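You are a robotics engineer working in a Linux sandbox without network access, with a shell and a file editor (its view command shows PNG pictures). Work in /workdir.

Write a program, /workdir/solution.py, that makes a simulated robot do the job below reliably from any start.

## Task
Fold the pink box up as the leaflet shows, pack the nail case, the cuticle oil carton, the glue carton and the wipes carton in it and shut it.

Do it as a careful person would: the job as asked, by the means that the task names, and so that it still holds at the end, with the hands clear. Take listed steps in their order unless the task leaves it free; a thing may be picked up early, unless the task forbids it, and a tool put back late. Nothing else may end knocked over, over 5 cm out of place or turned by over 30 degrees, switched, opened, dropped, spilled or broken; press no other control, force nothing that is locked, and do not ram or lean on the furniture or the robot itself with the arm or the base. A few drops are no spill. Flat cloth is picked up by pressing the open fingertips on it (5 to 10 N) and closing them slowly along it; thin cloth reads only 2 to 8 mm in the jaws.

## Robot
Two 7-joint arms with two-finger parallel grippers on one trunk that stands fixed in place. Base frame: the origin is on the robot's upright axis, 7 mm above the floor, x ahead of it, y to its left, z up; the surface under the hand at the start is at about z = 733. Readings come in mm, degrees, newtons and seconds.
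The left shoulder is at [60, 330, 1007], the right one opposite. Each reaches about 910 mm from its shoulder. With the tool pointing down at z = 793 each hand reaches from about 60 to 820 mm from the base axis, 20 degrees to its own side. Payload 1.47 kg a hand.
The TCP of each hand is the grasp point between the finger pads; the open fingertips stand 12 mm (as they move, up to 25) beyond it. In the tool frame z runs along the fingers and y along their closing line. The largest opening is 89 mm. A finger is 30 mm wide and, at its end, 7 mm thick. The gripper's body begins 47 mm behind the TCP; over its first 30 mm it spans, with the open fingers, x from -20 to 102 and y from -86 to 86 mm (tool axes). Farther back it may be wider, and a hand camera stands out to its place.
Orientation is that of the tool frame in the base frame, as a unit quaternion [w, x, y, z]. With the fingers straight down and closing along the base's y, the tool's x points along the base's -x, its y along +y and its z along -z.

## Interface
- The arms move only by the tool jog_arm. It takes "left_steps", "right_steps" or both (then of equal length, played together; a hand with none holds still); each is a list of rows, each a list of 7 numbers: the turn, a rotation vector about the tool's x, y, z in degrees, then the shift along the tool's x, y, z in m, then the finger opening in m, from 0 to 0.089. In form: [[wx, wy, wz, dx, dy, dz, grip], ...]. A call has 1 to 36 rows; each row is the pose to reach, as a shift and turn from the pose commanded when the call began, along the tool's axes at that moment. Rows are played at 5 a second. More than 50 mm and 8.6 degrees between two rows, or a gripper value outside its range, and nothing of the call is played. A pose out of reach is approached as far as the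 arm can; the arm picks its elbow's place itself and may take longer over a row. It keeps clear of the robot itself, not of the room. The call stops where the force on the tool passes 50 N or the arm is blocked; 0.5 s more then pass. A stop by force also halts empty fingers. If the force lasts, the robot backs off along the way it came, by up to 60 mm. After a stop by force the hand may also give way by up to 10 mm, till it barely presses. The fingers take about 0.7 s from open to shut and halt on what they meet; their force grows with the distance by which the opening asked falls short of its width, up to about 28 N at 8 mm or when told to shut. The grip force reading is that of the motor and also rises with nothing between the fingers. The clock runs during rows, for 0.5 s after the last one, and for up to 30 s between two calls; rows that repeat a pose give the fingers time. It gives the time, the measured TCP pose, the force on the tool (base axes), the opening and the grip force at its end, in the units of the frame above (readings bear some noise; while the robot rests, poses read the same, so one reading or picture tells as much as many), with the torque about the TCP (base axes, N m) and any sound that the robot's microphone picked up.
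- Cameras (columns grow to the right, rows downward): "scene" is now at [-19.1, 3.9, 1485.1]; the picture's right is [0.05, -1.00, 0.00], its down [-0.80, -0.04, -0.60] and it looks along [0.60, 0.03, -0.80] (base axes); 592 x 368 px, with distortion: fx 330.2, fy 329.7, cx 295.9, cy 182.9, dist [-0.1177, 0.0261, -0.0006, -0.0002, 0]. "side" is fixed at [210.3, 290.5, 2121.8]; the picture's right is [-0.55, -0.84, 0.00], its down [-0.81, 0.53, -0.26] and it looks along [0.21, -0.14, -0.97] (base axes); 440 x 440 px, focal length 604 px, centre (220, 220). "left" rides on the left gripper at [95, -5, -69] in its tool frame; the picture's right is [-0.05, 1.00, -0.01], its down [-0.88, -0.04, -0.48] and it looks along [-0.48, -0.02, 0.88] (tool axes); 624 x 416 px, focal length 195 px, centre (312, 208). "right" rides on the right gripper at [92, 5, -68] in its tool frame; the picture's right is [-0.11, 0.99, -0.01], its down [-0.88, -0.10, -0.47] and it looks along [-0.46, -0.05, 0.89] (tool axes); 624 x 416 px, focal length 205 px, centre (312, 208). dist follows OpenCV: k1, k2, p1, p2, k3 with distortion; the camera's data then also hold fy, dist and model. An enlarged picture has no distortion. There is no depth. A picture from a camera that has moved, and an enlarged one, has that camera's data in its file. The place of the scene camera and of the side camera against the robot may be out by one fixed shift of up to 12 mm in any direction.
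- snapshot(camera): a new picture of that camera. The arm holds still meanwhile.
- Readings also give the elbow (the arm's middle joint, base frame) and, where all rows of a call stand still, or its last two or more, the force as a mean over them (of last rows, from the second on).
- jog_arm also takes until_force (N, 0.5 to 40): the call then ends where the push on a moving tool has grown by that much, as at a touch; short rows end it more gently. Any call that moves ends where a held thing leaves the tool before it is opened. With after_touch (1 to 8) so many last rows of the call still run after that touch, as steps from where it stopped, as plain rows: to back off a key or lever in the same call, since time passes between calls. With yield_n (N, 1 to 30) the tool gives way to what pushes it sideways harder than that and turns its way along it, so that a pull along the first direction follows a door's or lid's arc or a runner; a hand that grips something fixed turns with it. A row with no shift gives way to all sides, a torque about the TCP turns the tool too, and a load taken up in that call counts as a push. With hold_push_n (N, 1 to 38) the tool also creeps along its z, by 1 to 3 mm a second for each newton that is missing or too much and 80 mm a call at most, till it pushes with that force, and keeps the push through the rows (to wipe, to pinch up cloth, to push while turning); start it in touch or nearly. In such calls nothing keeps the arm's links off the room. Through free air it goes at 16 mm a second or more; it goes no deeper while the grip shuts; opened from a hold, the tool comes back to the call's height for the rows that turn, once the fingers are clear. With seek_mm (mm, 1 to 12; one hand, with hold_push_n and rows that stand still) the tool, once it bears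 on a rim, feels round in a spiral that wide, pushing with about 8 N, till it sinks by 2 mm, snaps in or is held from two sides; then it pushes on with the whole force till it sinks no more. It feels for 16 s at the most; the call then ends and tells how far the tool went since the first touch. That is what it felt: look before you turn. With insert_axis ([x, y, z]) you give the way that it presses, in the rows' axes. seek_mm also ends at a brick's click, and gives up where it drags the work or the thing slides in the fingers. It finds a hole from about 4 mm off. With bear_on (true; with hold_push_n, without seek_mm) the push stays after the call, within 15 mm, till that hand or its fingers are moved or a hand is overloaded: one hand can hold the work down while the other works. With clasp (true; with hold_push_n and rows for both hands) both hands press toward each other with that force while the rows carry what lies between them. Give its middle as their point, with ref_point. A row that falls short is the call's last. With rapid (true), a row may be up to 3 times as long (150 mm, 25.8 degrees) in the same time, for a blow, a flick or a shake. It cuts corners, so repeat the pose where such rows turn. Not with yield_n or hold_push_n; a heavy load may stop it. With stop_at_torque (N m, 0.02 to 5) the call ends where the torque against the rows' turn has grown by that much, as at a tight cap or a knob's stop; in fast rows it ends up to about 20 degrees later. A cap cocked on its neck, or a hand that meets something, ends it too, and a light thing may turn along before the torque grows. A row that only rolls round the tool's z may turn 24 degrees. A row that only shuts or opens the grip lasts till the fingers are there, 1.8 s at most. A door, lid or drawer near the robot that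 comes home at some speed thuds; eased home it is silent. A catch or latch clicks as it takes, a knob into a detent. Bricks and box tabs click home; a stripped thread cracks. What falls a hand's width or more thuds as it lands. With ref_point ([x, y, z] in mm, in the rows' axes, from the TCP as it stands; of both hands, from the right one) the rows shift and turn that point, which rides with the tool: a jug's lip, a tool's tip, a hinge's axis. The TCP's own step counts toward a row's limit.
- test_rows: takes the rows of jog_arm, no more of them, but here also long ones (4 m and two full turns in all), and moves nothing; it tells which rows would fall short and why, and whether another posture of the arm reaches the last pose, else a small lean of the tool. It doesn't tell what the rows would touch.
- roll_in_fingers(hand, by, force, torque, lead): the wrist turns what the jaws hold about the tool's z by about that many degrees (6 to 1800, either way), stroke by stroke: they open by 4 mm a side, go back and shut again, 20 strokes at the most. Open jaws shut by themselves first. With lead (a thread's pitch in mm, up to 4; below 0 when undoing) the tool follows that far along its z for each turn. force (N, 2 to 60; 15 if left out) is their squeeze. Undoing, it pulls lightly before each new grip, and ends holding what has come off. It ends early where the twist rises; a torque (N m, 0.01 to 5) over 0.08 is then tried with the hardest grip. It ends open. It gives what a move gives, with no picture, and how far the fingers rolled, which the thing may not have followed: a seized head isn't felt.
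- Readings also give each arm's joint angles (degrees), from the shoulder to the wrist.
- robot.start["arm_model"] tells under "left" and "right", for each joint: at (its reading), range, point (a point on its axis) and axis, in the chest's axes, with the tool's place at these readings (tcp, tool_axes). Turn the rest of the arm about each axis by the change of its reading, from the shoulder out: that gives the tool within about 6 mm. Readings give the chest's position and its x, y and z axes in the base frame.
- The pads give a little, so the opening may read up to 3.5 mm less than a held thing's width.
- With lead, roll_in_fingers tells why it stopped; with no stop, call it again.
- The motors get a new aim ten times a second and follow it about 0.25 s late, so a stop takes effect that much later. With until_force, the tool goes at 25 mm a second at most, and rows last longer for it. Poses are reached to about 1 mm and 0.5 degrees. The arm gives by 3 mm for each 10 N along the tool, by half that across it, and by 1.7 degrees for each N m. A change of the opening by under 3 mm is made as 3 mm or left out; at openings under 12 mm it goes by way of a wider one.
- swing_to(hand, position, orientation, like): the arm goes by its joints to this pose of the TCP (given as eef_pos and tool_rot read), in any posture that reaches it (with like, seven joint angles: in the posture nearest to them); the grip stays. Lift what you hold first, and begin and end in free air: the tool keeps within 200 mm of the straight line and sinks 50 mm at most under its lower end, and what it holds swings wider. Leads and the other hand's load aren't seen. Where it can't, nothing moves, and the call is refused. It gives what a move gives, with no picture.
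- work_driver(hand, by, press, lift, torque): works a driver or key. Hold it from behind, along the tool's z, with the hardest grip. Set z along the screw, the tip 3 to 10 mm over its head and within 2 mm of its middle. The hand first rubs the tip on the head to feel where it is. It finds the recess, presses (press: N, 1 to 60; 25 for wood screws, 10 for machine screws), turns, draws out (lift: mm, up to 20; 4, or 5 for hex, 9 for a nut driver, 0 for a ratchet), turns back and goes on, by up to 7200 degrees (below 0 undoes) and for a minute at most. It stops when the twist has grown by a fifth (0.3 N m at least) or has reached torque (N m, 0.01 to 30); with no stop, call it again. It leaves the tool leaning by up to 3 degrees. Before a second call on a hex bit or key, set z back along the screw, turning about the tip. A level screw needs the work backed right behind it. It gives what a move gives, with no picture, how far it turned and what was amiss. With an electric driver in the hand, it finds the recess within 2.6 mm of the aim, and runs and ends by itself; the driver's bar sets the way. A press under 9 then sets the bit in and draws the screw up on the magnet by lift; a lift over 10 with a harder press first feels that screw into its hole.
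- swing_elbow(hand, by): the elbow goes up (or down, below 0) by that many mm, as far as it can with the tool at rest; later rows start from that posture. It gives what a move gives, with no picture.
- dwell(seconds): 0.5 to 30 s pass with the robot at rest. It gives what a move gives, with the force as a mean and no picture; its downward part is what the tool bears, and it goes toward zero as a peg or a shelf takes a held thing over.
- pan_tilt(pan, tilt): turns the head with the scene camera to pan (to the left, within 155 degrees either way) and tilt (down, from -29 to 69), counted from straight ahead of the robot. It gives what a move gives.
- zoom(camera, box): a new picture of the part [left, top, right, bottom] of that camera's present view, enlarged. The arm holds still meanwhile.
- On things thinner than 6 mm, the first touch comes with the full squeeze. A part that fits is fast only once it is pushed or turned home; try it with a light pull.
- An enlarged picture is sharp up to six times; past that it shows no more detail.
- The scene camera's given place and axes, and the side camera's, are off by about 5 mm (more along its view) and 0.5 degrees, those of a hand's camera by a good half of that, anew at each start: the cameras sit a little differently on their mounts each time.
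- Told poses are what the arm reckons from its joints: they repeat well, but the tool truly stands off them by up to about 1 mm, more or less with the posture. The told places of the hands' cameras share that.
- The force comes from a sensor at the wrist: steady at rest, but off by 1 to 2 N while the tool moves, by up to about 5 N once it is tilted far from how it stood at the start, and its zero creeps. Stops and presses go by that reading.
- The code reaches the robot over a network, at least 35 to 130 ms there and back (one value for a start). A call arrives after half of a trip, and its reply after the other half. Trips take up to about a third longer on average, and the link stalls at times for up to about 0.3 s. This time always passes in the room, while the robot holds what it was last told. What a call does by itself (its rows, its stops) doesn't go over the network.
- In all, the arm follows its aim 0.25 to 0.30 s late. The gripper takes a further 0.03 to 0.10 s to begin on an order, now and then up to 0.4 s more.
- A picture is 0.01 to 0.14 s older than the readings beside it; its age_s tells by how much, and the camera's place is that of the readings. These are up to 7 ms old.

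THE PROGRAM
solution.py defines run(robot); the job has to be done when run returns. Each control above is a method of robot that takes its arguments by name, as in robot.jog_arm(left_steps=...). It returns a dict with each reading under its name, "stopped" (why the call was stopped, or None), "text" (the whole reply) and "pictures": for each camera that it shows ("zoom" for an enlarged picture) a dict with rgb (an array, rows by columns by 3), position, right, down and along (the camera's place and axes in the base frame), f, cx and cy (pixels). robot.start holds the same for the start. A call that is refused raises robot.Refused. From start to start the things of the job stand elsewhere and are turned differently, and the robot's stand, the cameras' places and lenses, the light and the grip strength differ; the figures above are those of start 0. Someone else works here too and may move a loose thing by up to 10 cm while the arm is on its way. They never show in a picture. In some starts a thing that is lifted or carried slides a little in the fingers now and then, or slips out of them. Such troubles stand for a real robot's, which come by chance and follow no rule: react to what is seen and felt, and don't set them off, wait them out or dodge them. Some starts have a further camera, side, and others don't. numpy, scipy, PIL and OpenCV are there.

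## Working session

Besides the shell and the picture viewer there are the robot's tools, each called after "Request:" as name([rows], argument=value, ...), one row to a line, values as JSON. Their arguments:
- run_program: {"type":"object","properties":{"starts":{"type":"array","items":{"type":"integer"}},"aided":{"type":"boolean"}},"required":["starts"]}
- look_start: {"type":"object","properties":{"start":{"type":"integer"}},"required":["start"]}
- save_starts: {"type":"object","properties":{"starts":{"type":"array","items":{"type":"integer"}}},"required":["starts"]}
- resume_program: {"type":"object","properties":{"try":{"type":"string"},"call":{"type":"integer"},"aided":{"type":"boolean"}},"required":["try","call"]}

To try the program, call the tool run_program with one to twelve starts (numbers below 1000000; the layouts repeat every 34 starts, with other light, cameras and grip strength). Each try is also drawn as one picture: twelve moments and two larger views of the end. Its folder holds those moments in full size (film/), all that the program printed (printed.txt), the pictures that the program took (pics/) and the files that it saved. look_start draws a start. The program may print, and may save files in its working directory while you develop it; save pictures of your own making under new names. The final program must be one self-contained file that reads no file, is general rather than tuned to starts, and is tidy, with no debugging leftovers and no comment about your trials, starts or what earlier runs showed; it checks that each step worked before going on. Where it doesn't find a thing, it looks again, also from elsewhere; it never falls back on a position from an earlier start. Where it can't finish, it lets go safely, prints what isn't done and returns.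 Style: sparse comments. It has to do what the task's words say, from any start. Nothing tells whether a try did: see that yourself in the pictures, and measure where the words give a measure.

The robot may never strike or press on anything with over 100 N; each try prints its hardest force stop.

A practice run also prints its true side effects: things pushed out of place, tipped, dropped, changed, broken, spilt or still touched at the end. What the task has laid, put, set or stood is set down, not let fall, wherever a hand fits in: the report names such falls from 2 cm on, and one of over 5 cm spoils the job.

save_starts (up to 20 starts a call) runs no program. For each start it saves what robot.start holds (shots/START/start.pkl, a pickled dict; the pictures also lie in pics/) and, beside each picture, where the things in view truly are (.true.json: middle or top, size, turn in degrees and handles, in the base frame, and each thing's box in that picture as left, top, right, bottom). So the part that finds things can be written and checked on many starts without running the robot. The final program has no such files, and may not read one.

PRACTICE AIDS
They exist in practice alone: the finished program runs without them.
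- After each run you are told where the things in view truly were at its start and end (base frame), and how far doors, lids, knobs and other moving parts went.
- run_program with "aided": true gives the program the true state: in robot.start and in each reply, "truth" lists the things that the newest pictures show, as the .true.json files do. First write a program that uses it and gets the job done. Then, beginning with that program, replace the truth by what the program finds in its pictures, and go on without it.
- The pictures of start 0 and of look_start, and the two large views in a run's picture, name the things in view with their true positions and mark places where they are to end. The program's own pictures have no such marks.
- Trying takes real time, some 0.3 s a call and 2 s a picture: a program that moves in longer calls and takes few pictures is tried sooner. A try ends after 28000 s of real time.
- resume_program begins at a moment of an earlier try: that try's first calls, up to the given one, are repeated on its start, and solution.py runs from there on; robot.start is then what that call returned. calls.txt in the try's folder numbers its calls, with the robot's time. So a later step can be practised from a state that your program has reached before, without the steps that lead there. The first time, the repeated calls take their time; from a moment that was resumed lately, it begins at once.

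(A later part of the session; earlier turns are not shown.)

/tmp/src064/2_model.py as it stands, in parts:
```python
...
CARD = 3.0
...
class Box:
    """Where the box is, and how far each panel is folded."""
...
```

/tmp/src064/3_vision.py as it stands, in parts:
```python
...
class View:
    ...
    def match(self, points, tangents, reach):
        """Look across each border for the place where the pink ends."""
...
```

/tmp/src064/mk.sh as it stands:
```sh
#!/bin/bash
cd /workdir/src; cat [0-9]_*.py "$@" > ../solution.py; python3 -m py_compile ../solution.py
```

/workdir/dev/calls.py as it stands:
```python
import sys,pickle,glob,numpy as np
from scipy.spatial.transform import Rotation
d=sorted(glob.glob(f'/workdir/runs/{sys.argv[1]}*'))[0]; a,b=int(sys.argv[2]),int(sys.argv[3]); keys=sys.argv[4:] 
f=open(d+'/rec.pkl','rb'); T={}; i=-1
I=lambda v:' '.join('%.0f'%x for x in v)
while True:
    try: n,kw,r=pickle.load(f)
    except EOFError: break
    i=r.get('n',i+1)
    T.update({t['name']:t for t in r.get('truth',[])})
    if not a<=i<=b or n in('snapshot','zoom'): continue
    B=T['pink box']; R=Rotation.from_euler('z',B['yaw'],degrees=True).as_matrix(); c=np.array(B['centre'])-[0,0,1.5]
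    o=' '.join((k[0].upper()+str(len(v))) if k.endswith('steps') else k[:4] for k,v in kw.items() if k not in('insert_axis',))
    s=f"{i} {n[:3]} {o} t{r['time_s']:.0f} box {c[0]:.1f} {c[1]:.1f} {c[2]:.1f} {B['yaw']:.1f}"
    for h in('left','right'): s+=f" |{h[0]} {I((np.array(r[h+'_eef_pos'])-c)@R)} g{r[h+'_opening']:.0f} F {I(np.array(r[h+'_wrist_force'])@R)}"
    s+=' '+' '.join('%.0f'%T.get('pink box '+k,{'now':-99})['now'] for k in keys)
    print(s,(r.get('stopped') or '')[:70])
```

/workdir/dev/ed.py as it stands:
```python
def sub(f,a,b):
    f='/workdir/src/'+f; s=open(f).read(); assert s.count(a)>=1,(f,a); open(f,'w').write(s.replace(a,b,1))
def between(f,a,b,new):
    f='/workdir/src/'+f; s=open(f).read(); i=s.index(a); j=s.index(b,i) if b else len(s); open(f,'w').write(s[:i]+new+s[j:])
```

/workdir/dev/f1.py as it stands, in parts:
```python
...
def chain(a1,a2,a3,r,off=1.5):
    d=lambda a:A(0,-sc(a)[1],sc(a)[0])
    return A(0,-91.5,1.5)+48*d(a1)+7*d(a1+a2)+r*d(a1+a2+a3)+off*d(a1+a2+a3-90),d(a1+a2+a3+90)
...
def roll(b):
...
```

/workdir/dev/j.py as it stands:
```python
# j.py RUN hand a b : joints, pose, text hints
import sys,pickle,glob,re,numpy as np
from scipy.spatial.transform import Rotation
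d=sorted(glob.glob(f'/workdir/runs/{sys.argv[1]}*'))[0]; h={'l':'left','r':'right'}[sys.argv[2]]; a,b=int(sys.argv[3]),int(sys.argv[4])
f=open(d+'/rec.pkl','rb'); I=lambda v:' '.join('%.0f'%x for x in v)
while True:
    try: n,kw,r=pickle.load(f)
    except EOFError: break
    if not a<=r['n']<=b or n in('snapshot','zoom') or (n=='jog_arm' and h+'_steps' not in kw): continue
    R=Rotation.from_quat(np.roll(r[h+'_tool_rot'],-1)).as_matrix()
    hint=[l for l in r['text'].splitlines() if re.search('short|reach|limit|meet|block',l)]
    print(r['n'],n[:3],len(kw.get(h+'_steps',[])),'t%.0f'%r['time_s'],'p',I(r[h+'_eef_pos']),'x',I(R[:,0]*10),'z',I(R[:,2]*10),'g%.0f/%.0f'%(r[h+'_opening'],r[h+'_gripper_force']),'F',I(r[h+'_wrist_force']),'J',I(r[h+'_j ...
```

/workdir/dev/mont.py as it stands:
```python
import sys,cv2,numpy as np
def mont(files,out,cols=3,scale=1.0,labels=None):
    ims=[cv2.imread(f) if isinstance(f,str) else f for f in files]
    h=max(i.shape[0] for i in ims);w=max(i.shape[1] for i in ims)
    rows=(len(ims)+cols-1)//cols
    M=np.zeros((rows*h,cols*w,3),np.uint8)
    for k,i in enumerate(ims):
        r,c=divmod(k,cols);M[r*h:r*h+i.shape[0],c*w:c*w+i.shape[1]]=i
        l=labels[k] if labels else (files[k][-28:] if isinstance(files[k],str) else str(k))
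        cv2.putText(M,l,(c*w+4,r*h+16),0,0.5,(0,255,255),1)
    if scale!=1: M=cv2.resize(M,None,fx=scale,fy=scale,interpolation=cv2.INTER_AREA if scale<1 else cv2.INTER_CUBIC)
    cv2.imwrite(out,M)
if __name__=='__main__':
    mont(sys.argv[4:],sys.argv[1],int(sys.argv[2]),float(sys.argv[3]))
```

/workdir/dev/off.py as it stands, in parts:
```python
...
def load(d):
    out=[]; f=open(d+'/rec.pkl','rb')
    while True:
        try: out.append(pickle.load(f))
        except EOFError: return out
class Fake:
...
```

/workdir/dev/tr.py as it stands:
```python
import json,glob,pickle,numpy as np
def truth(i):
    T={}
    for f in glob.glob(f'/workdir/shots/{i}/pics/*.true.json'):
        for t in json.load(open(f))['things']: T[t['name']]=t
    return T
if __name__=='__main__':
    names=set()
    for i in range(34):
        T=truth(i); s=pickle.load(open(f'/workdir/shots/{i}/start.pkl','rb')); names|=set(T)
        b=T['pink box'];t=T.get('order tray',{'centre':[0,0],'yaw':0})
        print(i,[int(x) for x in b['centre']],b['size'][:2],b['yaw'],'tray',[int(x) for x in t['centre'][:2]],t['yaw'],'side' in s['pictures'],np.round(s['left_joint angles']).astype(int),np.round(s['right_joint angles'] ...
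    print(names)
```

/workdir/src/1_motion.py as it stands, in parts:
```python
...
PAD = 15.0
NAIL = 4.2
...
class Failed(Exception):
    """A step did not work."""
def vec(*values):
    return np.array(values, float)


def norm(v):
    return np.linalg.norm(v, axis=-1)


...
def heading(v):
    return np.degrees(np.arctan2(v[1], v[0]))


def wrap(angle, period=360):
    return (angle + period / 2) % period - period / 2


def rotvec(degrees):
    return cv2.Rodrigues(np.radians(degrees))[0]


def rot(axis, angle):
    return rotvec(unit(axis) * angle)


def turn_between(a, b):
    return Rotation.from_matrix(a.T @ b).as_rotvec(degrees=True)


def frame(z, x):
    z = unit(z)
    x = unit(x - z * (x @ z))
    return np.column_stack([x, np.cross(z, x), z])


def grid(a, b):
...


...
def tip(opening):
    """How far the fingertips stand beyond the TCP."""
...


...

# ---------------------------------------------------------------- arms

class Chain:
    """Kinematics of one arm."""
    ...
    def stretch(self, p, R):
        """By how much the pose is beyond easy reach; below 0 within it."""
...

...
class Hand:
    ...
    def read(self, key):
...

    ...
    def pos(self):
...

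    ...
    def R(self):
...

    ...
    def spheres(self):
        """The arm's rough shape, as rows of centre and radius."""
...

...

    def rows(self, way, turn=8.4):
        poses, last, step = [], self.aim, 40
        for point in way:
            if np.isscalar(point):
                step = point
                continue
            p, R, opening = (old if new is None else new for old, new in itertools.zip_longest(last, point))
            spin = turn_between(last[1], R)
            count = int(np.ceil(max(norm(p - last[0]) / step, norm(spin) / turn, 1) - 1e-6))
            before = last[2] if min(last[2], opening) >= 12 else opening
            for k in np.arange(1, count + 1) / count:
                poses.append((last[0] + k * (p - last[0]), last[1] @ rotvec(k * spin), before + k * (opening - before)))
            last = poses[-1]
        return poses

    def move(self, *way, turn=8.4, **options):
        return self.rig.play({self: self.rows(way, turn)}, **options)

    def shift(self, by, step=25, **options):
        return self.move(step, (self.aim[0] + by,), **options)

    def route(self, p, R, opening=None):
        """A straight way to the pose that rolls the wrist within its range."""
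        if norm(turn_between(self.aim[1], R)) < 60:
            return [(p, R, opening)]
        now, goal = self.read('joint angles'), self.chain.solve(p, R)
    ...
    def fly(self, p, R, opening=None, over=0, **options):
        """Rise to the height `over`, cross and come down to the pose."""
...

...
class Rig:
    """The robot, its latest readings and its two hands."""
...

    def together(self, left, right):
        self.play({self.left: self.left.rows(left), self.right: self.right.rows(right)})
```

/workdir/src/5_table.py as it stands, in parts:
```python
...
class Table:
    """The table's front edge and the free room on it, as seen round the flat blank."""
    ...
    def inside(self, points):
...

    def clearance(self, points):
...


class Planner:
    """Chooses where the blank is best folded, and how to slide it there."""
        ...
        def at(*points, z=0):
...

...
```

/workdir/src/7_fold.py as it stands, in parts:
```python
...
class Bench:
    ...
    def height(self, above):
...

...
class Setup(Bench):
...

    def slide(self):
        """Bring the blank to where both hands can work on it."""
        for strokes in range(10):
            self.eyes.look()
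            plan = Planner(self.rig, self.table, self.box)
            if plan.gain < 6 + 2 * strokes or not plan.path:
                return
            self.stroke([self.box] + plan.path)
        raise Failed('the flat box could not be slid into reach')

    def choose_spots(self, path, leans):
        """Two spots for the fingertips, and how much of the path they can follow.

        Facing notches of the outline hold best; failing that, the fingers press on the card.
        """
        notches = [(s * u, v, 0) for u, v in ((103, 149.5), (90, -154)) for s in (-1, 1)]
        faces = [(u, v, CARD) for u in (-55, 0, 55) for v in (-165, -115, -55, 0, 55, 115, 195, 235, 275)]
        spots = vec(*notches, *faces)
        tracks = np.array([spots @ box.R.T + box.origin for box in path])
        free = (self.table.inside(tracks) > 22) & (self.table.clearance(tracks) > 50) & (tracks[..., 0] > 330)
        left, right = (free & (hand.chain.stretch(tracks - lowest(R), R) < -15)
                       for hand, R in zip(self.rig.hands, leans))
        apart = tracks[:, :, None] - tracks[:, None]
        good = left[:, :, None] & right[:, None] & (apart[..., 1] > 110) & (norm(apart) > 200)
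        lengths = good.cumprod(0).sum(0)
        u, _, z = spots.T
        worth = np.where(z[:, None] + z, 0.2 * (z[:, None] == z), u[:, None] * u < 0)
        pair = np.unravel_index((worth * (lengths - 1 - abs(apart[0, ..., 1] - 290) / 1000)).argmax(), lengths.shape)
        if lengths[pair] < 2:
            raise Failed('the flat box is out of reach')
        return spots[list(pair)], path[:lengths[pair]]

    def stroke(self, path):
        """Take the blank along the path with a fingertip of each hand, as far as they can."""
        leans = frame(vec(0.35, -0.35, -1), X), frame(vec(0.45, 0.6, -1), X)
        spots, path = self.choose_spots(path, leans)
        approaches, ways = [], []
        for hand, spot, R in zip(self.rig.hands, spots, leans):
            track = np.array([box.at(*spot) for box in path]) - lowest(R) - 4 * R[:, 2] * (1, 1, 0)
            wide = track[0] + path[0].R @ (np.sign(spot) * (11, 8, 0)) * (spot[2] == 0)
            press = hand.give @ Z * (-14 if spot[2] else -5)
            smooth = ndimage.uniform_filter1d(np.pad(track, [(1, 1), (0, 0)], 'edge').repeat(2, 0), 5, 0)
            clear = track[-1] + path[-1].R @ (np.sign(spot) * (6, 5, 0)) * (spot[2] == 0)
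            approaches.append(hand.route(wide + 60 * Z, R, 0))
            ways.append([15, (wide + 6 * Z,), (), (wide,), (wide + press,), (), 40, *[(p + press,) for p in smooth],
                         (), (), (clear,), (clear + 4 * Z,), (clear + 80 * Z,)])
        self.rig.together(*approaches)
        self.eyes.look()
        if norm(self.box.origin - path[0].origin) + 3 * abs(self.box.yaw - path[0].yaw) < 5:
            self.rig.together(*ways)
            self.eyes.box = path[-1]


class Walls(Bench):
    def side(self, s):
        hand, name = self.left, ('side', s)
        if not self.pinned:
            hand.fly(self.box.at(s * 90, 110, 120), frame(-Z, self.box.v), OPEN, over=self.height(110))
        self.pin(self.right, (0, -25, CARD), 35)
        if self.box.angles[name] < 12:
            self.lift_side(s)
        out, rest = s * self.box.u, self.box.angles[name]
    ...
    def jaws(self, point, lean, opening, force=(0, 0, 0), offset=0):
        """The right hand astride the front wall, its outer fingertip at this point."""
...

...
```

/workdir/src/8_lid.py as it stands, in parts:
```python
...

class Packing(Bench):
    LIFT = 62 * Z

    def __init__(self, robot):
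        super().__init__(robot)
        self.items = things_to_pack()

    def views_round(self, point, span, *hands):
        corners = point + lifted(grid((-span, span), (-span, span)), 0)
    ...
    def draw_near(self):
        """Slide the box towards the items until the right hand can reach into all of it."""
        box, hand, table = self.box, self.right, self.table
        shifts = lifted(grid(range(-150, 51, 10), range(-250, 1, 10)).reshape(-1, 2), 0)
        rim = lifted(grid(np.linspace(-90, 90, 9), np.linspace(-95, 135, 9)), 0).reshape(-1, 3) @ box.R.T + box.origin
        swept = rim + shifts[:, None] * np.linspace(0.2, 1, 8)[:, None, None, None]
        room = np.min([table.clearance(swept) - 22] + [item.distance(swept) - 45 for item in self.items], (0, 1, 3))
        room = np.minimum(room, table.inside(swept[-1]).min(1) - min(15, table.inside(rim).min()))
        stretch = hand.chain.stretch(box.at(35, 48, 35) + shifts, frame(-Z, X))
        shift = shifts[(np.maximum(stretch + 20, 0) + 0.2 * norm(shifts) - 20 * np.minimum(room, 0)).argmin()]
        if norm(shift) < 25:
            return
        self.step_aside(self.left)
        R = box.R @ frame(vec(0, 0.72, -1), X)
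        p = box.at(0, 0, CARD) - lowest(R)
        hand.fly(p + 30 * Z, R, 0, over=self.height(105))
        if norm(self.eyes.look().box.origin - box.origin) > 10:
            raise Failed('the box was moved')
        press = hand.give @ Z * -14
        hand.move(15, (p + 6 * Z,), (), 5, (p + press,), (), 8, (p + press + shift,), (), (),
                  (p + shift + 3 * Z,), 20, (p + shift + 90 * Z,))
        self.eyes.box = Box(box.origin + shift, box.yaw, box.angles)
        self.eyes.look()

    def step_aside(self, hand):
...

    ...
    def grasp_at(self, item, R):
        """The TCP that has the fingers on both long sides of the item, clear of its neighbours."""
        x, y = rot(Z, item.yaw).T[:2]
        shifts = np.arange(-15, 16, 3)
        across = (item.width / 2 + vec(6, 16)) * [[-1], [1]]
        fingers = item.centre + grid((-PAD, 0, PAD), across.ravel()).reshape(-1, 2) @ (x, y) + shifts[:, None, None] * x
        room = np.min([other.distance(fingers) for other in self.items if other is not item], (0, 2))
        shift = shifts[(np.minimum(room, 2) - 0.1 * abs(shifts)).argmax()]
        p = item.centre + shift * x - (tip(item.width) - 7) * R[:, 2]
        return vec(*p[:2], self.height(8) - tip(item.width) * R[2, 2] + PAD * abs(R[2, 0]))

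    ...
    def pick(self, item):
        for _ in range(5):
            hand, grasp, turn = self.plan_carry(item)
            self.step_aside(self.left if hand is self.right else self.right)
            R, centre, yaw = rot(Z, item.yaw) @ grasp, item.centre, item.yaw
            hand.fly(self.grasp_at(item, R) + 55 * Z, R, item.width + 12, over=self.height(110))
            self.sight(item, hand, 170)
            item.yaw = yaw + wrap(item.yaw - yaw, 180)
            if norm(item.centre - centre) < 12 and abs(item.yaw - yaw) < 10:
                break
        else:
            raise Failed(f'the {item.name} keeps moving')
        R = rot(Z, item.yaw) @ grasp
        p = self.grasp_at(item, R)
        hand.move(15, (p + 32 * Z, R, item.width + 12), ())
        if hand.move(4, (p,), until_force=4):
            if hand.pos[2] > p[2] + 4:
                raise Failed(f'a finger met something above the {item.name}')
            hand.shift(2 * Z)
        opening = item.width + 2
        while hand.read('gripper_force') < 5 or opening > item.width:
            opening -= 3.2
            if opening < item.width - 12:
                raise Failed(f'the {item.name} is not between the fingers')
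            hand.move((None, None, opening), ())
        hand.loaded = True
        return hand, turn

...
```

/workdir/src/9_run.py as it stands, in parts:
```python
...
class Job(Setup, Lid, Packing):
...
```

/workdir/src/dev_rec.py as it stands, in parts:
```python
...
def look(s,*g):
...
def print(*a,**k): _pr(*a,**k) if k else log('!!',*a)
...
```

```bash
cd /workdir; python3 dev/calls.py 068_start43 198 216 | cut -c1-190; python3 dev/j.py 068_start43 r 198 206 | cut -c1-200; grep -A6 "pack\['cuticle" runs/068_start59/log.txt | cut -c1-200; python3 dev/calls.py 068_start59 305 316 | cut -c1-190
```

```text
199 jog R16 t317 box 401.0 406.0 732.5 12.0 |l -0 52 26 g0 F 0 2 25 |r -10 -66 79 g89 F 1 -3 -1  
200 jog R26 t323 box 401.0 406.0 732.5 12.0 |l -0 52 26 g0 F 1 3 24 |r -15 -71 50 g53 F 0 -0 13  
201 jog R7 t326 box 401.0 406.0 732.5 12.0 |l -1 52 26 g0 F 1 2 23 |r -16 -79 31 g28 F -9 -15 18  
202 jog R7 t328 box 401.0 406.0 732.5 12.0 |l -0 52 26 g0 F 1 2 23 |r -16 -87 32 g13 F -4 -2 14  
203 jog R3 t330 box 401.0 406.0 732.5 12.0 |l -0 52 26 g0 F 1 2 24 |r -16 -89 32 g9 F 1 8 11  
204 jog R11 t333 box 401.0 406.0 732.5 12.0 |l -0 52 26 g0 F 0 2 25 |r -17 -91 77 g29 F 0 -1 0  
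205 jog R2 t334 box 401.0 406.0 732.5 12.0 |l -0 52 26 g0 F 1 2 25 |r -17 -91 77 g41 F 0 -1 0  
206 jog R5 t336 box 401.0 406.0 732.5 12.0 |l -0 52 26 g0 F 0 2 25 |r -33 -91 140 g41 F -0 -1 1  
207 jog L4 t337 box 401.0 406.0 733.5 12.0 |l -0 52 36 g0 F 1 0 1 |r -33 -91 139 g41 F -0 -0 0  
208 jog L2 t338 box 401.0 406.0 733.5 12.0 |l -0 52 36 g0 F 1 0 1 |r -33 -91 139 g41 F -0 -1 1  
209 jog L6 t340 box 401.0 406.0 733.5 12.0 |l -0 66 139 g0 F 0 0 1 |r -33 -91 139 g41 F -0 -0 0  
210 jog L3 t342 box 401.0 406.0 733.5 12.0 |l -1 71 110 g0 F 1 0 0 |r -33 -91 139 g41 F -0 -0 0  
211 jog R4 t343 box 401.0 406.0 733.5 12.0 |l -1 71 110 g0 F 0 0 1 |r 15 -188 110 g41 F 1 -0 1  
212 jog L6 t345 box 401.0 406.0 733.5 12.0 |l -0 52 57 g0 F 1 0 1 |r 15 -189 110 g41 F -0 -0 0  
199 jog 16 t317 p 405 339 811 x 9 -1 4 z 4 6 -7 g89/1 F 2 -3 -1 J 66 50 -10 90 -36 -5 98 
200 jog 26 t323 p 401 334 782 x 8 2 5 z 5 1 -9 g53/25 F 0 -0 13 J 68 58 -0 67 -38 43 82 
201 jog 7 t326 p 402 325 764 x 9 2 5 z 5 1 -9 g28/26 F -5 -16 18 J 67 59 1 67 -37 43 80 
202 jog 7 t328 p 404 317 764 x 9 2 5 z 5 1 -9 g13/24 F -3 -3 14 J 66 57 0 72 -38 39 82 
203 jog 3 t330 p 404 316 764 x 9 2 5 z 5 1 -9 g9/28 F -1 8 11 J 66 57 0 72 -38 40 81 
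204 jog 11 t333 p 404 313 810 x 9 2 5 z 5 1 -9 g29/0 F 0 -0 0 J 65 52 4 72 -38 45 79 
205 jog 2 t334 p 404 313 810 x 9 2 5 z 5 1 -9 g41/0 F 0 -1 0 J 65 52 4 72 -38 45 79 
206 jog 5 t336 p 387 310 872 x 9 2 5 z 5 1 -9 g41/0 F 0 -1 1 J 66 45 5 74 -36 50 77 
== pack['cuticle oil carton'] #302 t494
  stopped: stopped in row 8 (right hand): the force on the tool changed by as much as was asked; the commanded pose now lies on the row's line, as far along as the tool got
!! Trouble: a finger met something above the cuticle oil carton
 look#329 [ 1.7  0.9 -0.4] 0.1 moved 0 sup 0.69 cpu 0.3 LF=54/52
 look#342 [ 1.   0.3 -0.4] 0.1 moved 1 sup 0.70 cpu 0.2 RBE=89/90
  stopped: stopped in row 15 (right hand): the force on the tool changed by as much as was asked; the commanded pose now lies on the row's line, as far along as the tool got
== pack['glue carton'] #349 t540
306 jog L11 t497 box 539.0 216.0 731.5 -12.0 |l -81 293 398 g65 F 0 -2 0 |r 116 -626 397 g0 F -0 0 0  
307 jog R18 t501 box 539.0 216.0 731.5 -12.0 |l -82 293 398 g65 F 0 -3 0 |r 155 -200 87 g36 F -0 -0 1  
311 jog R3 t503 box 539.0 216.0 731.5 -12.0 |l -82 293 398 g65 F 0 -2 0 |r 147 -190 65 g36 F -0 -0 1  
312 jog R8 unti t505 box 539.0 216.0 731.5 -12.0 |l -82 293 398 g65 F 0 -2 0 |r 147 -190 40 g36 F -0 -1 1  stopped in row 8 (right hand): the force on the tool changed by as muc
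313 jog L2 t506 box 539.0 216.0 731.5 -12.0 |l -82 293 398 g77 F 0 -2 0 |r 147 -190 41 g36 F 0 -0 1  
314 jog R2 t507 box 539.0 216.0 731.5 -12.0 |l -82 293 398 g77 F 0 -2 0 |r 147 -190 40 g48 F -0 -0 0  
315 jog R6 t509 box 539.0 216.0 731.5 -12.0 |l -82 293 398 g77 F 0 -3 0 |r 146 -190 139 g48 F -0 -0 0  
316 jog L15 R15 t513 box 539.0 216.0 731.5 -12.0 |l -41 56 399 g77 F 0 -2 0 |r 61 -432 399 g48 F -0 -1 0  
```

```bash
cd /workdir && cat > /tmp/t.py <<'EOF'
exec(open('/workdir/dev/off.py').read())
rec=load('runs/068_start43'); rig=Rig(Fake(rec[0][2]))
for i in (196,199,200,201,204,206):
    n,kw,r=rec[i]; rig.reply=r
    if n!='jog_arm': continue
    h=rig.right; L,R=rig.left.spheres(),h.spheres(); d=norm(L[:,None,:3]-R[None,:,:3])-L[:,None,3]-R[None,:,3]; a,b=np.unravel_index(d.argmin(),d.shape)
    print(i,'stretch %.0f'%h.chain.stretch(h.pos,h.R),'gap %.0f'%d.min(),a,b,L[a],R[b],r['left_elbow'],r['right_elbow'],[l for l in r['text'].splitlines() if not re.match(r'(left|right|time|chest|head|truth)',l)][:2])
rec=load('runs/068_start59')
for i in (311,312,313):
    r=rec[i][2]; print(i,r['right_eef_pos'],r['right_wrist_force'],r.get('right_mean force'),Rotation.from_quat(np.roll(r['right_tool_rot'],-1)).as_matrix()[:,2]*10,r['right_joint angles'])
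print([ (t['name'],t['centre'],t['size'],t['yaw']) for t in rec[312][2]['truth'] if 'pink' not in t['name']])
EOF
python3 /tmp/t.py | cut -c1-600
```

```text
199 stretch -103 gap 42 14 21 [381.6 492.5 841.   50. ] [398.1 383.  835.8  19. ] [137.0, 400.0, 1286.0] [170.9, -98.0, 1157.0] []
200 stretch -37 gap 48 29 21 [391.  450.9 764.2  19. ] [397.1 366.5 777.7  19. ] [137.2, 401.0, 1286.0] [163.1, -73.0, 1118.1] []
201 stretch -36 gap 65 28 23 [391.3 449.  755.7  19. ] [391.8 347.7 773.6  19. ] [137.2, 401.0, 1286.0] [167.1, -72.9, 1112.1] []
204 stretch -49 gap 66 11 20 [ 263.9  462.4 1099.5   70. ] [ 281.   287.9 1037.4   50. ] [137.0, 400.0, 1285.9] [168.9, -90.0, 1145.0] []
206 stretch -54 gap 52 10 20 [ 232.1  446.9 1146.1   70. ] [ 264.6  284.9 1100.1   50. ] [137.0, 400.0, 1285.9] [157.1, -105.9, 1178.0] []
311 [642.9, -0.8, 796.2] [-0.5, -0.3, 0.7] None [  0.   0. -10.] [22.2, 51.1, 11.2, 70.4, -10.0, 59.4, -81.4]
312 [643.4, -0.7, 772.0] [-0.4, -0.8, 1.4] None [ -0.   0. -10.] [22.3, 53.4, 11.0, 70.3, -10.4, 57.2, -81.2]
313 [643.6, -0.7, 772.1] [0.2, -0.4, 1.1] None [  0.   0. -10.] [22.3, 53.4, 11.0, 70.4, -10.4, 57.1, -81.2]
[('nail case', [513.0, 256.0, 744.0], [55.0, 80.0, 18.0], -12.0), ('cuticle oil carton', [647.0, -7.0, 748.0], [72.0, 26.0, 25.0], -64.0), ('glue carton', [587.0, -26.0, 746.0], [67.0, 22.0, 20.0], -134.0), ('wipes carton', [528.0, -84.0, 745.0], [57.0, 30.0, 18.0], 122.0), ('order tray', [621.0, -4.0, 736.0], [299.0, 145.0, 9.0], -147.0)]
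```

```bash
cd /workdir && cat src/6_items.py
```

```text
# ---------------------------------------------------------------- the items

class Item:
    """A thing to pack. What shows of it is a block of one colour; `rim` is the clear case round that."""

    BLOCK = np.array(list(itertools.product((-0.5, 0.5), (-0.5, 0.5), (0, 1))))
    COMPASS = np.array(sincos(np.arange(0, 360, 12)))
    CELL = 1.25

    def __init__(self, name, tint, usual, slot, foot=3, rim=(0, 0), grain=65):
        self.name, self.tint, self.slot, self.rim, self.grain = name, tint, slot, rim, grain
        self.usual = vec(*usual, foot)
        self.centre = self.yaw = self.length = self.width = None
        self.packed = False

    def corners(self):
        return self.centre + self.BLOCK[::2] * (self.length, self.width, 0) @ rot(Z, self.yaw).T

    def distance(self, points):
        local = abs((points - self.centre) @ rot(Z, self.yaw))[..., :2]
        return (local - vec(self.length, self.width) / 2).max(-1)

    def outlines(self, view, around, span):
        """Patches of the item's colour and about its size, as they fall on the table's plane."""
        steps = np.arange(-span, span, self.CELL)
        pixels = view.project(around + lifted(grid(steps, steps), 0))
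        tint = self.tint(*np.moveaxis(np.log(view.sample(view.colour, pixels) + 0.05), -1, 0)) * view.shows(pixels)
        tint = ndimage.white_tophat(ndimage.grey_opening(tint.clip(0), 3), self.grain)
        mask = np.uint8(tint > np.maximum(1, 0.4 * ndimage.maximum_filter(tint, 55)))
        labels, _ = ndimage.label(cv2.dilate(mask, cv2.getStructuringElement(cv2.MORPH_ELLIPSE, (11, 11))))
        for number, window in enumerate(ndimage.find_objects(labels), 1):
            cells = np.argwhere((labels[window] == number) & mask[window]) + [w.start for w in window]
            hull = cv2.convexHull(np.float32(steps[cells] + around[:2]))[:, 0]
            width, length = sorted(cv2.minAreaRect(hull)[1]) / self.usual[1::-1]
            if 0.6 < length < 2 and 0.5 < width < 3.5 and len(cells) > 130:
                yield hull

    def fit(self, sights, level):
        """The block (x, y, yaw, length, width, height, foot) that casts these outlines."""
        def misses(x):
            block = vec(*x[:2], level + x[6]) + self.BLOCK * x[3:6] @ rot(Z, x[2]).T
            gaps = []
            for eye, hull in sights:
                cast = eye + (block - eye) * (level - eye[2]) / (block - eye)[:, 2:]
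                gaps += list((hull @ self.COMPASS).max(0) - (cast[:, :2] @ self.COMPASS).max(0) + 0.3)
            gaps = np.array(gaps)
            hidden = np.sqrt(1 + np.where(gaps < 0, -gaps, 0.1 * gaps))
            return np.r_[0.5 * gaps / hidden, (x[3:] - self.usual) / (6, 4, 0.1 + self.usual[2] / 8, 2)]

        eye, hull = min(sights, key=lambda s: norm(s[0][:2] - s[1].mean(0)) / (s[0][2] - level))
        middle, _, yaw = cv2.minAreaRect(hull)
        fits = [optimize.least_squares(misses, np.r_[middle, yaw + turn, self.usual], max_nfev=30) for turn in (0, 90)]
        best = min(fits, key=lambda fit: fit.cost)
        return best.cost / len(sights), best.x

    def locate(self, views, around, span, needed=1):
        """Find the item near a point of the table, in at least so many of the views."""
        outlines = [[(view.eye, hull) for hull in self.outlines(view, around, span)] for view in views]
        options = []
        for _, seed in itertools.chain(*outlines):
            sights = [sight for sights in outlines for sight in sights
                      if cv2.intersectConvexConvex(seed, sight[1])[0] > 250]
            if len(sights) >= needed:
                cost, x = self.fit(sights, around[2])
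                options.append((cost + norm(x[:2] - around[:2]) / 20 - 5 * len(sights), cost, *x))
        options = [option for option in options if option[1] < 25]
        if options:
            x = vec(*min(options)[2:])
            self.centre, self.yaw = vec(*x[:2], around[2]), x[2]
            self.length, self.width = x[3:5] + self.rim
        return bool(options)


def things_to_pack():
    """Each with its colour, its usual size and its place (u, v, yaw) in the box."""
    return [Item('nail case', lambda r, g, b: (r - np.maximum(g, b) - abs(g - b)) / 0.14,
                 (62, 35, 0), (-35, 32, 90), foot=10, rim=(12, 14), grain=13),
            Item('cuticle oil carton', lambda r, g, b: (np.minimum(r, g) - b) / 0.2, (72, 26, 24), (-24, -41, 0)),
            Item('glue carton', lambda r, g, b: np.minimum(b - r, 2.5 * (b - g)) / 0.17, (66, 22, 20), (35, 45, 0)),
            Item('wipes carton', lambda r, g, b: (g - np.maximum(r, b)) / 0.07, (60, 32, 18), (37, -2, 0))]
```

```bash
cd /workdir && cat > /tmp/e.py <<'EOF'
exec(open('/workdir/dev/ed.py').read())
between('7_fold.py','    def slide(self','class Walls','''    def slide(self):
        """Bring the blank to where both hands can work on it."""
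        for strokes in range(10):
            self.eyes.look()
            plan = Planner(self.rig, self.table, self.box)
            if plan.gain < 6 + 3 * strokes ** 2 or not plan.path:
                return
            self.stroke([self.box] + plan.path)
        raise Failed('the flat box could not be slid into reach')

    def track(self, hand, spot, side, path):
        """The hand's poses at a spot of the blank, its camera to one side, for as long as it can follow."""
        poses = []
        for box in path:
            p, x = box.at(*spot), side * box.u
            away = p - hand.chain.shoulder
            for lean in range(0, 41, 4):
                R = rot(box.u, lean * np.sign(away @ box.v)) @ frame(-Z, x)
                tcp = p - tip(0) * R[:, 2] + NAIL * abs(R[2, 1]) * Z
                if reached := hand.chain.stretch(tcp, R) < -12:
                    break
            free = self.table.inside(p) > 12 and self.table.clearance(p) > 50 and self.table.clearance(p + 110 * x) > 0
            if not (reached and free and p[0] > 300 and abs(wrap(heading(x) - heading(away))) < 125):
                break
            poses.append((tcp, R))
        return poses

    def choose_spots(self, path):
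        """Where to set the two fingertips: in facing notches of the outline, or else on the card."""
        notches = [vec(s * u, v, 0) for u, v in ((116.5, 149.7), (101, -154.2)) for s in (-1, 1)]
        faces = [vec(u, v, CARD) for u in (-55, 55) for v in (-165, -55, 55, 115, 195, 275)]
        options = []
        for side, spots in itertools.product((1, -1), (notches, faces)):
            tracks = ([(spot, self.track(hand, spot, side, path)) for spot in spots] for hand in self.rig.hands)
            for (a, left), (b, right) in itertools.product(*tracks):
                apart = vec(*(p[0][1] - q[0][1] for p, q in zip(left, right)))
                length = (apart > 130).cumprod().sum()
                if length > 1 and norm(a - b) > 200 and (a[2] or a[0] * b[0] < 0):
                    worth = (length - 1 - abs(apart[0] - 290) / 1000 + 0.2 * side) * (0.2 if a[2] else 1)
                    options.append((worth, (a, b), (left[:length], right[:length])))
        if not options:
            raise Failed('the flat box is out of reach')
        return max(options, key=lambda option: option[0])[1:]

    def stroke(self, path):
        """Take the blank along the path with a fingertip of each hand, as far as they can."""
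        approaches, ways = [], []
        for hand, spot, track in zip(self.rig.hands, *self.choose_spots(path)):
            path, (points, turns) = path[:len(track)], zip(*track)
            play = np.sign(spot) * (9, 4, 0) * (spot[2] == 0)
            first, last = points[0] + path[0].R @ play, points[-1] + path[-1].R @ play / 2
            press = hand.give @ Z * (-14 if spot[2] else -1.5)
            smooth = [points[0], *ndimage.uniform_filter1d(points, 3, 0)[1:-1], points[-1]]
            stages = [(p + press, R) for p, R in zip(smooth, turns)]
            halves = [((p + q) / 2, Rotation.from_matrix([R, Q]).mean().as_matrix())
                      for (p, R), (q, Q) in zip(stages[:1] + stages, stages)]
            approaches.append(hand.route(first + 60 * Z, turns[0], 0))
            ways.append([15, (first + 6 * Z,), (), (first + Z,), (first + press,), 40,
                         *itertools.chain(*zip(halves, stages)), (), (), (last,), (last + 4 * Z,), (last + 80 * Z,)])
        self.rig.together(*approaches)
        self.eyes.look()
        if norm(self.box.origin - path[0].origin) + 3 * abs(self.box.yaw - path[0].yaw) < 4:
            self.rig.together(*ways)
            self.eyes.box = path[-1]


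''')
between('1_motion.py','    def together',None,'''    def together(self, *ways):
        """Move both hands so that they pass their waypoints at the same times."""
        poses, steps = {hand: [] for hand in self.hands}, (40, 40)
        for points in itertools.zip_longest(*ways, fillvalue=()):
            if np.isscalar(points[0]):
                steps = points
                continue
            legs = [([hand.aim, *poses[hand]][-1], *leg) for hand, *leg in zip(self.hands, points, steps)]
            count = max(len(between(*leg)) for leg in legs)
            for hand, leg in zip(self.hands, legs):
                poses[hand] += between(*leg, least=count)
        self.play(poses)
''')
between('1_motion.py','    def rows(self','    def shift(self','''    def move(self, *way, turn=8.4, **options):
        poses, step = [self.aim], 40
        for point in way:
            if np.isscalar(point):
                step = point
            else:
                poses += between(poses[-1], point, step, turn)
        return self.rig.play({self: poses[1:]}, **options)

''')
sub('1_motion.py','''

# ---------------------------------------------------------------- arms''','''

def between(last, point, step, turn=8.4, least=1):
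    """Even steps from a pose to a waypoint."""
    p, R, opening = (old if new is None else new for old, new in itertools.zip_longest(last, point))
    spin = turn_between(last[1], R)
    count = int(np.ceil(max(norm(p - last[0]) / step, norm(spin) / turn, least) - 1e-6))
    before = last[2] if min(last[2], opening) >= 12 else opening
    return [(last[0] + k * (p - last[0]), last[1] @ rotvec(k * spin), before + k * (opening - before))
            for k in np.arange(1, count + 1) / count]


# ---------------------------------------------------------------- arms''')
between('7_fold.py','            stages = [(p + press','            approaches.append','')
sub('7_fold.py','''(first + press,), 40,
                         *itertools.chain(*zip(halves, stages)), (), (), (last,), (last + 4 * Z,), (last + 80 * Z,)])''','''(first + press,), 8, *zip(smooth + press, turns),
                         (), (), (last,), (last + 4 * Z,), 30, (last + 80 * Z,)])''')
between('8_lid.py','''        self.step_aside(self.left)
        R = box.R @ frame(vec(0, 0.72''','        self.eyes.box = Box(box.origin + shift','''        self.step_aside(self.left)
        p, R, _ = self.jaws((0, -92, 27), 0, 11)
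        hand.fly(p + 40 * Z, R, 40, over=self.height(100))
        if norm(self.eyes.look().box.origin - box.origin) > 6:
            raise Failed('the box was moved')
        hand.move(10, (p,), (p, R, 20), (p, R, 7), (), 8, (p + shift,), (), (None, None, 40), (),
                  15, (p + shift + 70 * Z,))
''')
sub('8_lid.py','"""Slide the box towards the items until','"""Draw the box by its front wall until')
sub('8_lid.py','class Packing(Bench):','class Packing(Walls):')
sub('8_lid.py','''        shifts = np.arange(-15, 16, 3)''','''        shifts = np.arange(-18, 19, 2)''')
sub('8_lid.py','''        fingers = item.centre + grid((-PAD, 0, PAD), across.ravel()).reshape(-1, 2) @ (x, y) + shifts[:, None, None] * x
''','''        fingers = grid(np.linspace(-PAD, PAD, 11), across.ravel()).reshape(-1, 2) @ (x, y)
        fingers = item.centre + fingers + shifts[:, None, None] * x
''')
sub('8_lid.py','np.minimum(room, 2) - 0.1 * abs(shifts)','np.minimum(room, 4) - 0.12 * abs(shifts)')
sub('8_lid.py','if hand.pos[2] > p[2] + 4:','if hand.pos[2] > p[2] + max(4, item.usual[2] - 15):')
EOF
python3 /tmp/e.py; cat > dev/st.py <<'EOF'
exec(open('/workdir/dev/off.py').read())
PL=pickle.load(open('/workdir/dev/paths.pkl','rb'))
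for i in range(34):
    j=Job(Fake(pickle.load(open(f'/workdir/shots/{i}/start.pkl','rb')))); j.table=Table.__new__(Table); j.table.__dict__=PL[i][0]; path=[Box(*p) for p in PL[i][1]]; o=[]; t=time.time()
    while len(path)>1:
        try: sp,tr=j.choose_spots(path)
        except Failed: o.append('FAIL%d'%len(path)); break
        n=len(tr[0]); o.append(''.join('f' if s[2] else 'AC'[int(s[1]<0)]+'+-'[int(s[0]<0)] for s in sp)+str(n-1)+'~'*bool(tr[0][0][1][:,0]@path[0].u<0)+'/%.0f'%max(np.degrees(np.arccos(min(1,-R[2,2]))) for _,R in tr[1])); path=path[n-1:]
    print(i,*o,end=' | ')
EOF
python3 dev/st.py
```

```text
0 A+C-5/0 | 1 ff5/0 | 2 A+C-5/0 | 3 A+C-6/0 ff1/0 | 4 FAIL11 | 5 A+C-5/0 | 6 | 7 A+C-4/0 ff2/0 | 8 A+C-6/0 | 9 A+C-8/0 ff2/0 | 10 ff5/4 | 11 A+C-4/0 | 12 A+C-7/0 | 13 ff11/0 | 14 A+C-3/0 ff2/0 | 15 ff7/0 | 16 A+C-6/0 | 17 ff6/0 | 18 ff4/8 | 19 A+C-8/0 | 20 A-C+4/12 | 21 A+C-3/0 A-C+1/0 | 22 A+C-5/0 | 23 A-C+3/0 | 24 A+C-8/0 | 25 A-C+9/36 ff1/0 | 26 A-C+5/8 | 27 C-A+8~/0 A-A+13~/0 A-A+5/8 ff5/0 | 28 A+C-3/0 ff2/0 | 29 A+C-6/0 | 30 A+C-2/0 | 31 ff3/0 | 32 A-C+2/12 | 33 A-C+5/0 | 
```

```bash
cd /workdir && cat > /tmp/e.py <<'EOF'
exec(open('/workdir/dev/ed.py').read())
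between('7_fold.py','    def track(self','    def stroke(self','''    def track(self, hand, spot, turn, path):
        """The hand's poses at a spot of the blank, for as long as it can follow the path."""
        poses = []
        for box in path:
            p, (x, y, _) = box.at(*spot), rot(Z, box.yaw + turn).T
            away = p - hand.chain.shoulder
            for lean in range(0, 41, 4):
                R = rot(x, lean * np.sign(away @ y)) @ frame(-Z, x)
                tcp = p - tip(0) * R[:, 2] + NAIL * abs(R[2, 1]) * Z
                if reached := hand.chain.stretch(tcp, R) < -12:
                    break
            free = self.table.inside(p) > 8 and self.table.clearance(p) > 50 and self.table.clearance(p + 105 * x) > 0
            if not (reached and free and p[0] > 300 and abs(wrap(heading(x) - heading(away))) < 140):
                break
            poses.append((tcp, R))
        return poses

    def choose_spots(self, path):
        """Where to set the two fingertips: in facing notches of the outline, or else on the card."""
        notches = [(vec(s * u, v, 0), turn + flip) for s in (-1, 1) for flip in (0, -180)
                   for u, v, turn in ((116.5, 149.7, 0), (101, -154.2, 0), (90.2, -165, 90))]
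        faces = [(vec(u, v, CARD), turn) for u in (-55, 55) for v in (-165, -55, 55, 195, 275) for turn in (-90, 0, 90)]
        options = []
        for spots, share in ((notches, 1), (faces, 0.2)):
            tracks = ([(spot, self.track(hand, spot, turn, path)) for spot, turn in spots] for hand in self.rig.hands)
            for (a, left), (b, right) in itertools.product(*tracks):
                gaps = vec(*(p[1] - q[1] + 70 * (min(P[1, 0], 0) - max(Q[1, 0], 0))
                             for (p, P), (q, Q) in zip(left, right)))
                length = (gaps > 110).cumprod().sum()
                if length > 1 and norm(a - b) > 220 and (a[2] or a[0] * b[0] < 0):
                    ease = 0.1 * (left[0][1][0, 0] + right[0][1][0, 0]) - abs(gaps[0] - 290) / 1000
                    options.append((share * (length - 1 + ease), (a, b), (left[:length], right[:length])))
        if not options:
            raise Failed('the flat box is out of reach')
        return max(options, key=lambda option: option[0])[1:]

''')
sub('7_fold.py','np.sign(spot) * (9, 4, 0)','np.sign(spot) * (10, 4, 0)')
EOF
python3 /tmp/e.py; time python3 dev/st.py
```

```text
0 A+C-5/0 | 1 ff5/0 | 2 A+C-5/0 | 3 A+C-6/0 ff1/0 | 4 A+C-10/16 | 5 A+C-5/0 | 6 | 7 A+C-4/0 ff2/4 | 8 A+C-6/0 | 9 ff10/36 | 10 A-C+5/12 | 11 A+C-3/0 A-C+1/0 | 12 A+C-7/0 | 13 ff11/0 | 14 A+C-3/0 ff2/0 | 15 ff7/0 | 16 A-C+6/8 | 17 ff6/0 | 18 A-C+4/32 | 19 A+C-8/0 | 20 A+C-4/0 | 21 A+C-3/0 A-C+1/0 | 22 A-C+5/32 | 23 A-C+3/0 | 24 A+C-6/0 A-C+2/32 | 25 A-C+9/36 A-C+1/8 | 26 A+C-5/0 | 27 C-A+8~/0 A-A+16~/4 A-C+2/0 ff5/0 | 28 A+C-5/0 | 29 A+C-6/0 | 30 A+C-2/0 | 31 ff3/12 | 32 A-C+2/12 | 33 A-C+5/0 | 
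real	0m4.080s
user	0m3.769s
sys	0m0.177s
```

```bash
cd /workdir && cat > /tmp/e.py <<'EOF'
exec(open('/workdir/dev/ed.py').read())
between('7_fold.py','        for strokes in range(10):','            self.stroke(','''        tolerance, gain = 6, np.inf
        for _ in range(12):
            self.eyes.look()
            plan = Planner(self.rig, self.table, self.box)
            tolerance, gain = tolerance + 15 * (plan.gain > 0.9 * gain), plan.gain
            if gain < tolerance or not plan.path:
                return
''')
sub('7_fold.py','for spots, share in ((notches, 1), (faces, 0.2)):','for spots, part, share in ((notches, path, 1), (faces, path[:5], 0.3)):')
sub('7_fold.py','self.track(hand, spot, turn, path)) for','self.track(hand, spot, turn, part)) for')
EOF
python3 /tmp/e.py; python3 dev/st.py | tr '|' '\n' | grep -E 'ff|FAIL' | tr '\n' '|'; python3 dev/dry.py 25; src/mk.sh dev_rec.py
```

```text
 1 ff4/0 A-C+1/0 | 3 A+C-6/0 ff1/0 | 7 A+C-4/0 ff2/4 | 9 ff4/36 A+C-6/0 | 13 ff4/12 ff4/28 A+C-3/0 | 14 A+C-3/0 ff2/0 | 15 ff4/0 A+C-3/0 | 17 ff4/0 A-C+2/0 | 27 C-A+8~/0 A-A+16~/4 A-C+2/0 ff4/0 A-C+1/0 | 31 ff3/12 |fold up the near side wall 40s -45  | fold up the far side wall 29s -119  | fold in the far back ear 17s -96  | fold in the near back ear 17s -154  | fold in the near front ear 24s -45  | fold in the far front ear 17s -106  | fold up the front wall 18s -46 the finger slipped off the card's edge | roll the inner wall over 26s -32  | fold up the back wall 28s -7  | fold in the far wing of the  41s 1  | fold in the near wing of the 42s -3  | fold in the flap 12s -42  | find the items 5s -7  | bring the box to the items 11s -54  [533.  210.3 731.5] | pack the nail case 24s -19  | pack the cuticle oil carton 24s -31  | pack the glue carton 25s -27  | pack the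 wipes carton 19s -80  | shut the lid 44s -99  | move the hands clear 2s -132  | 
```

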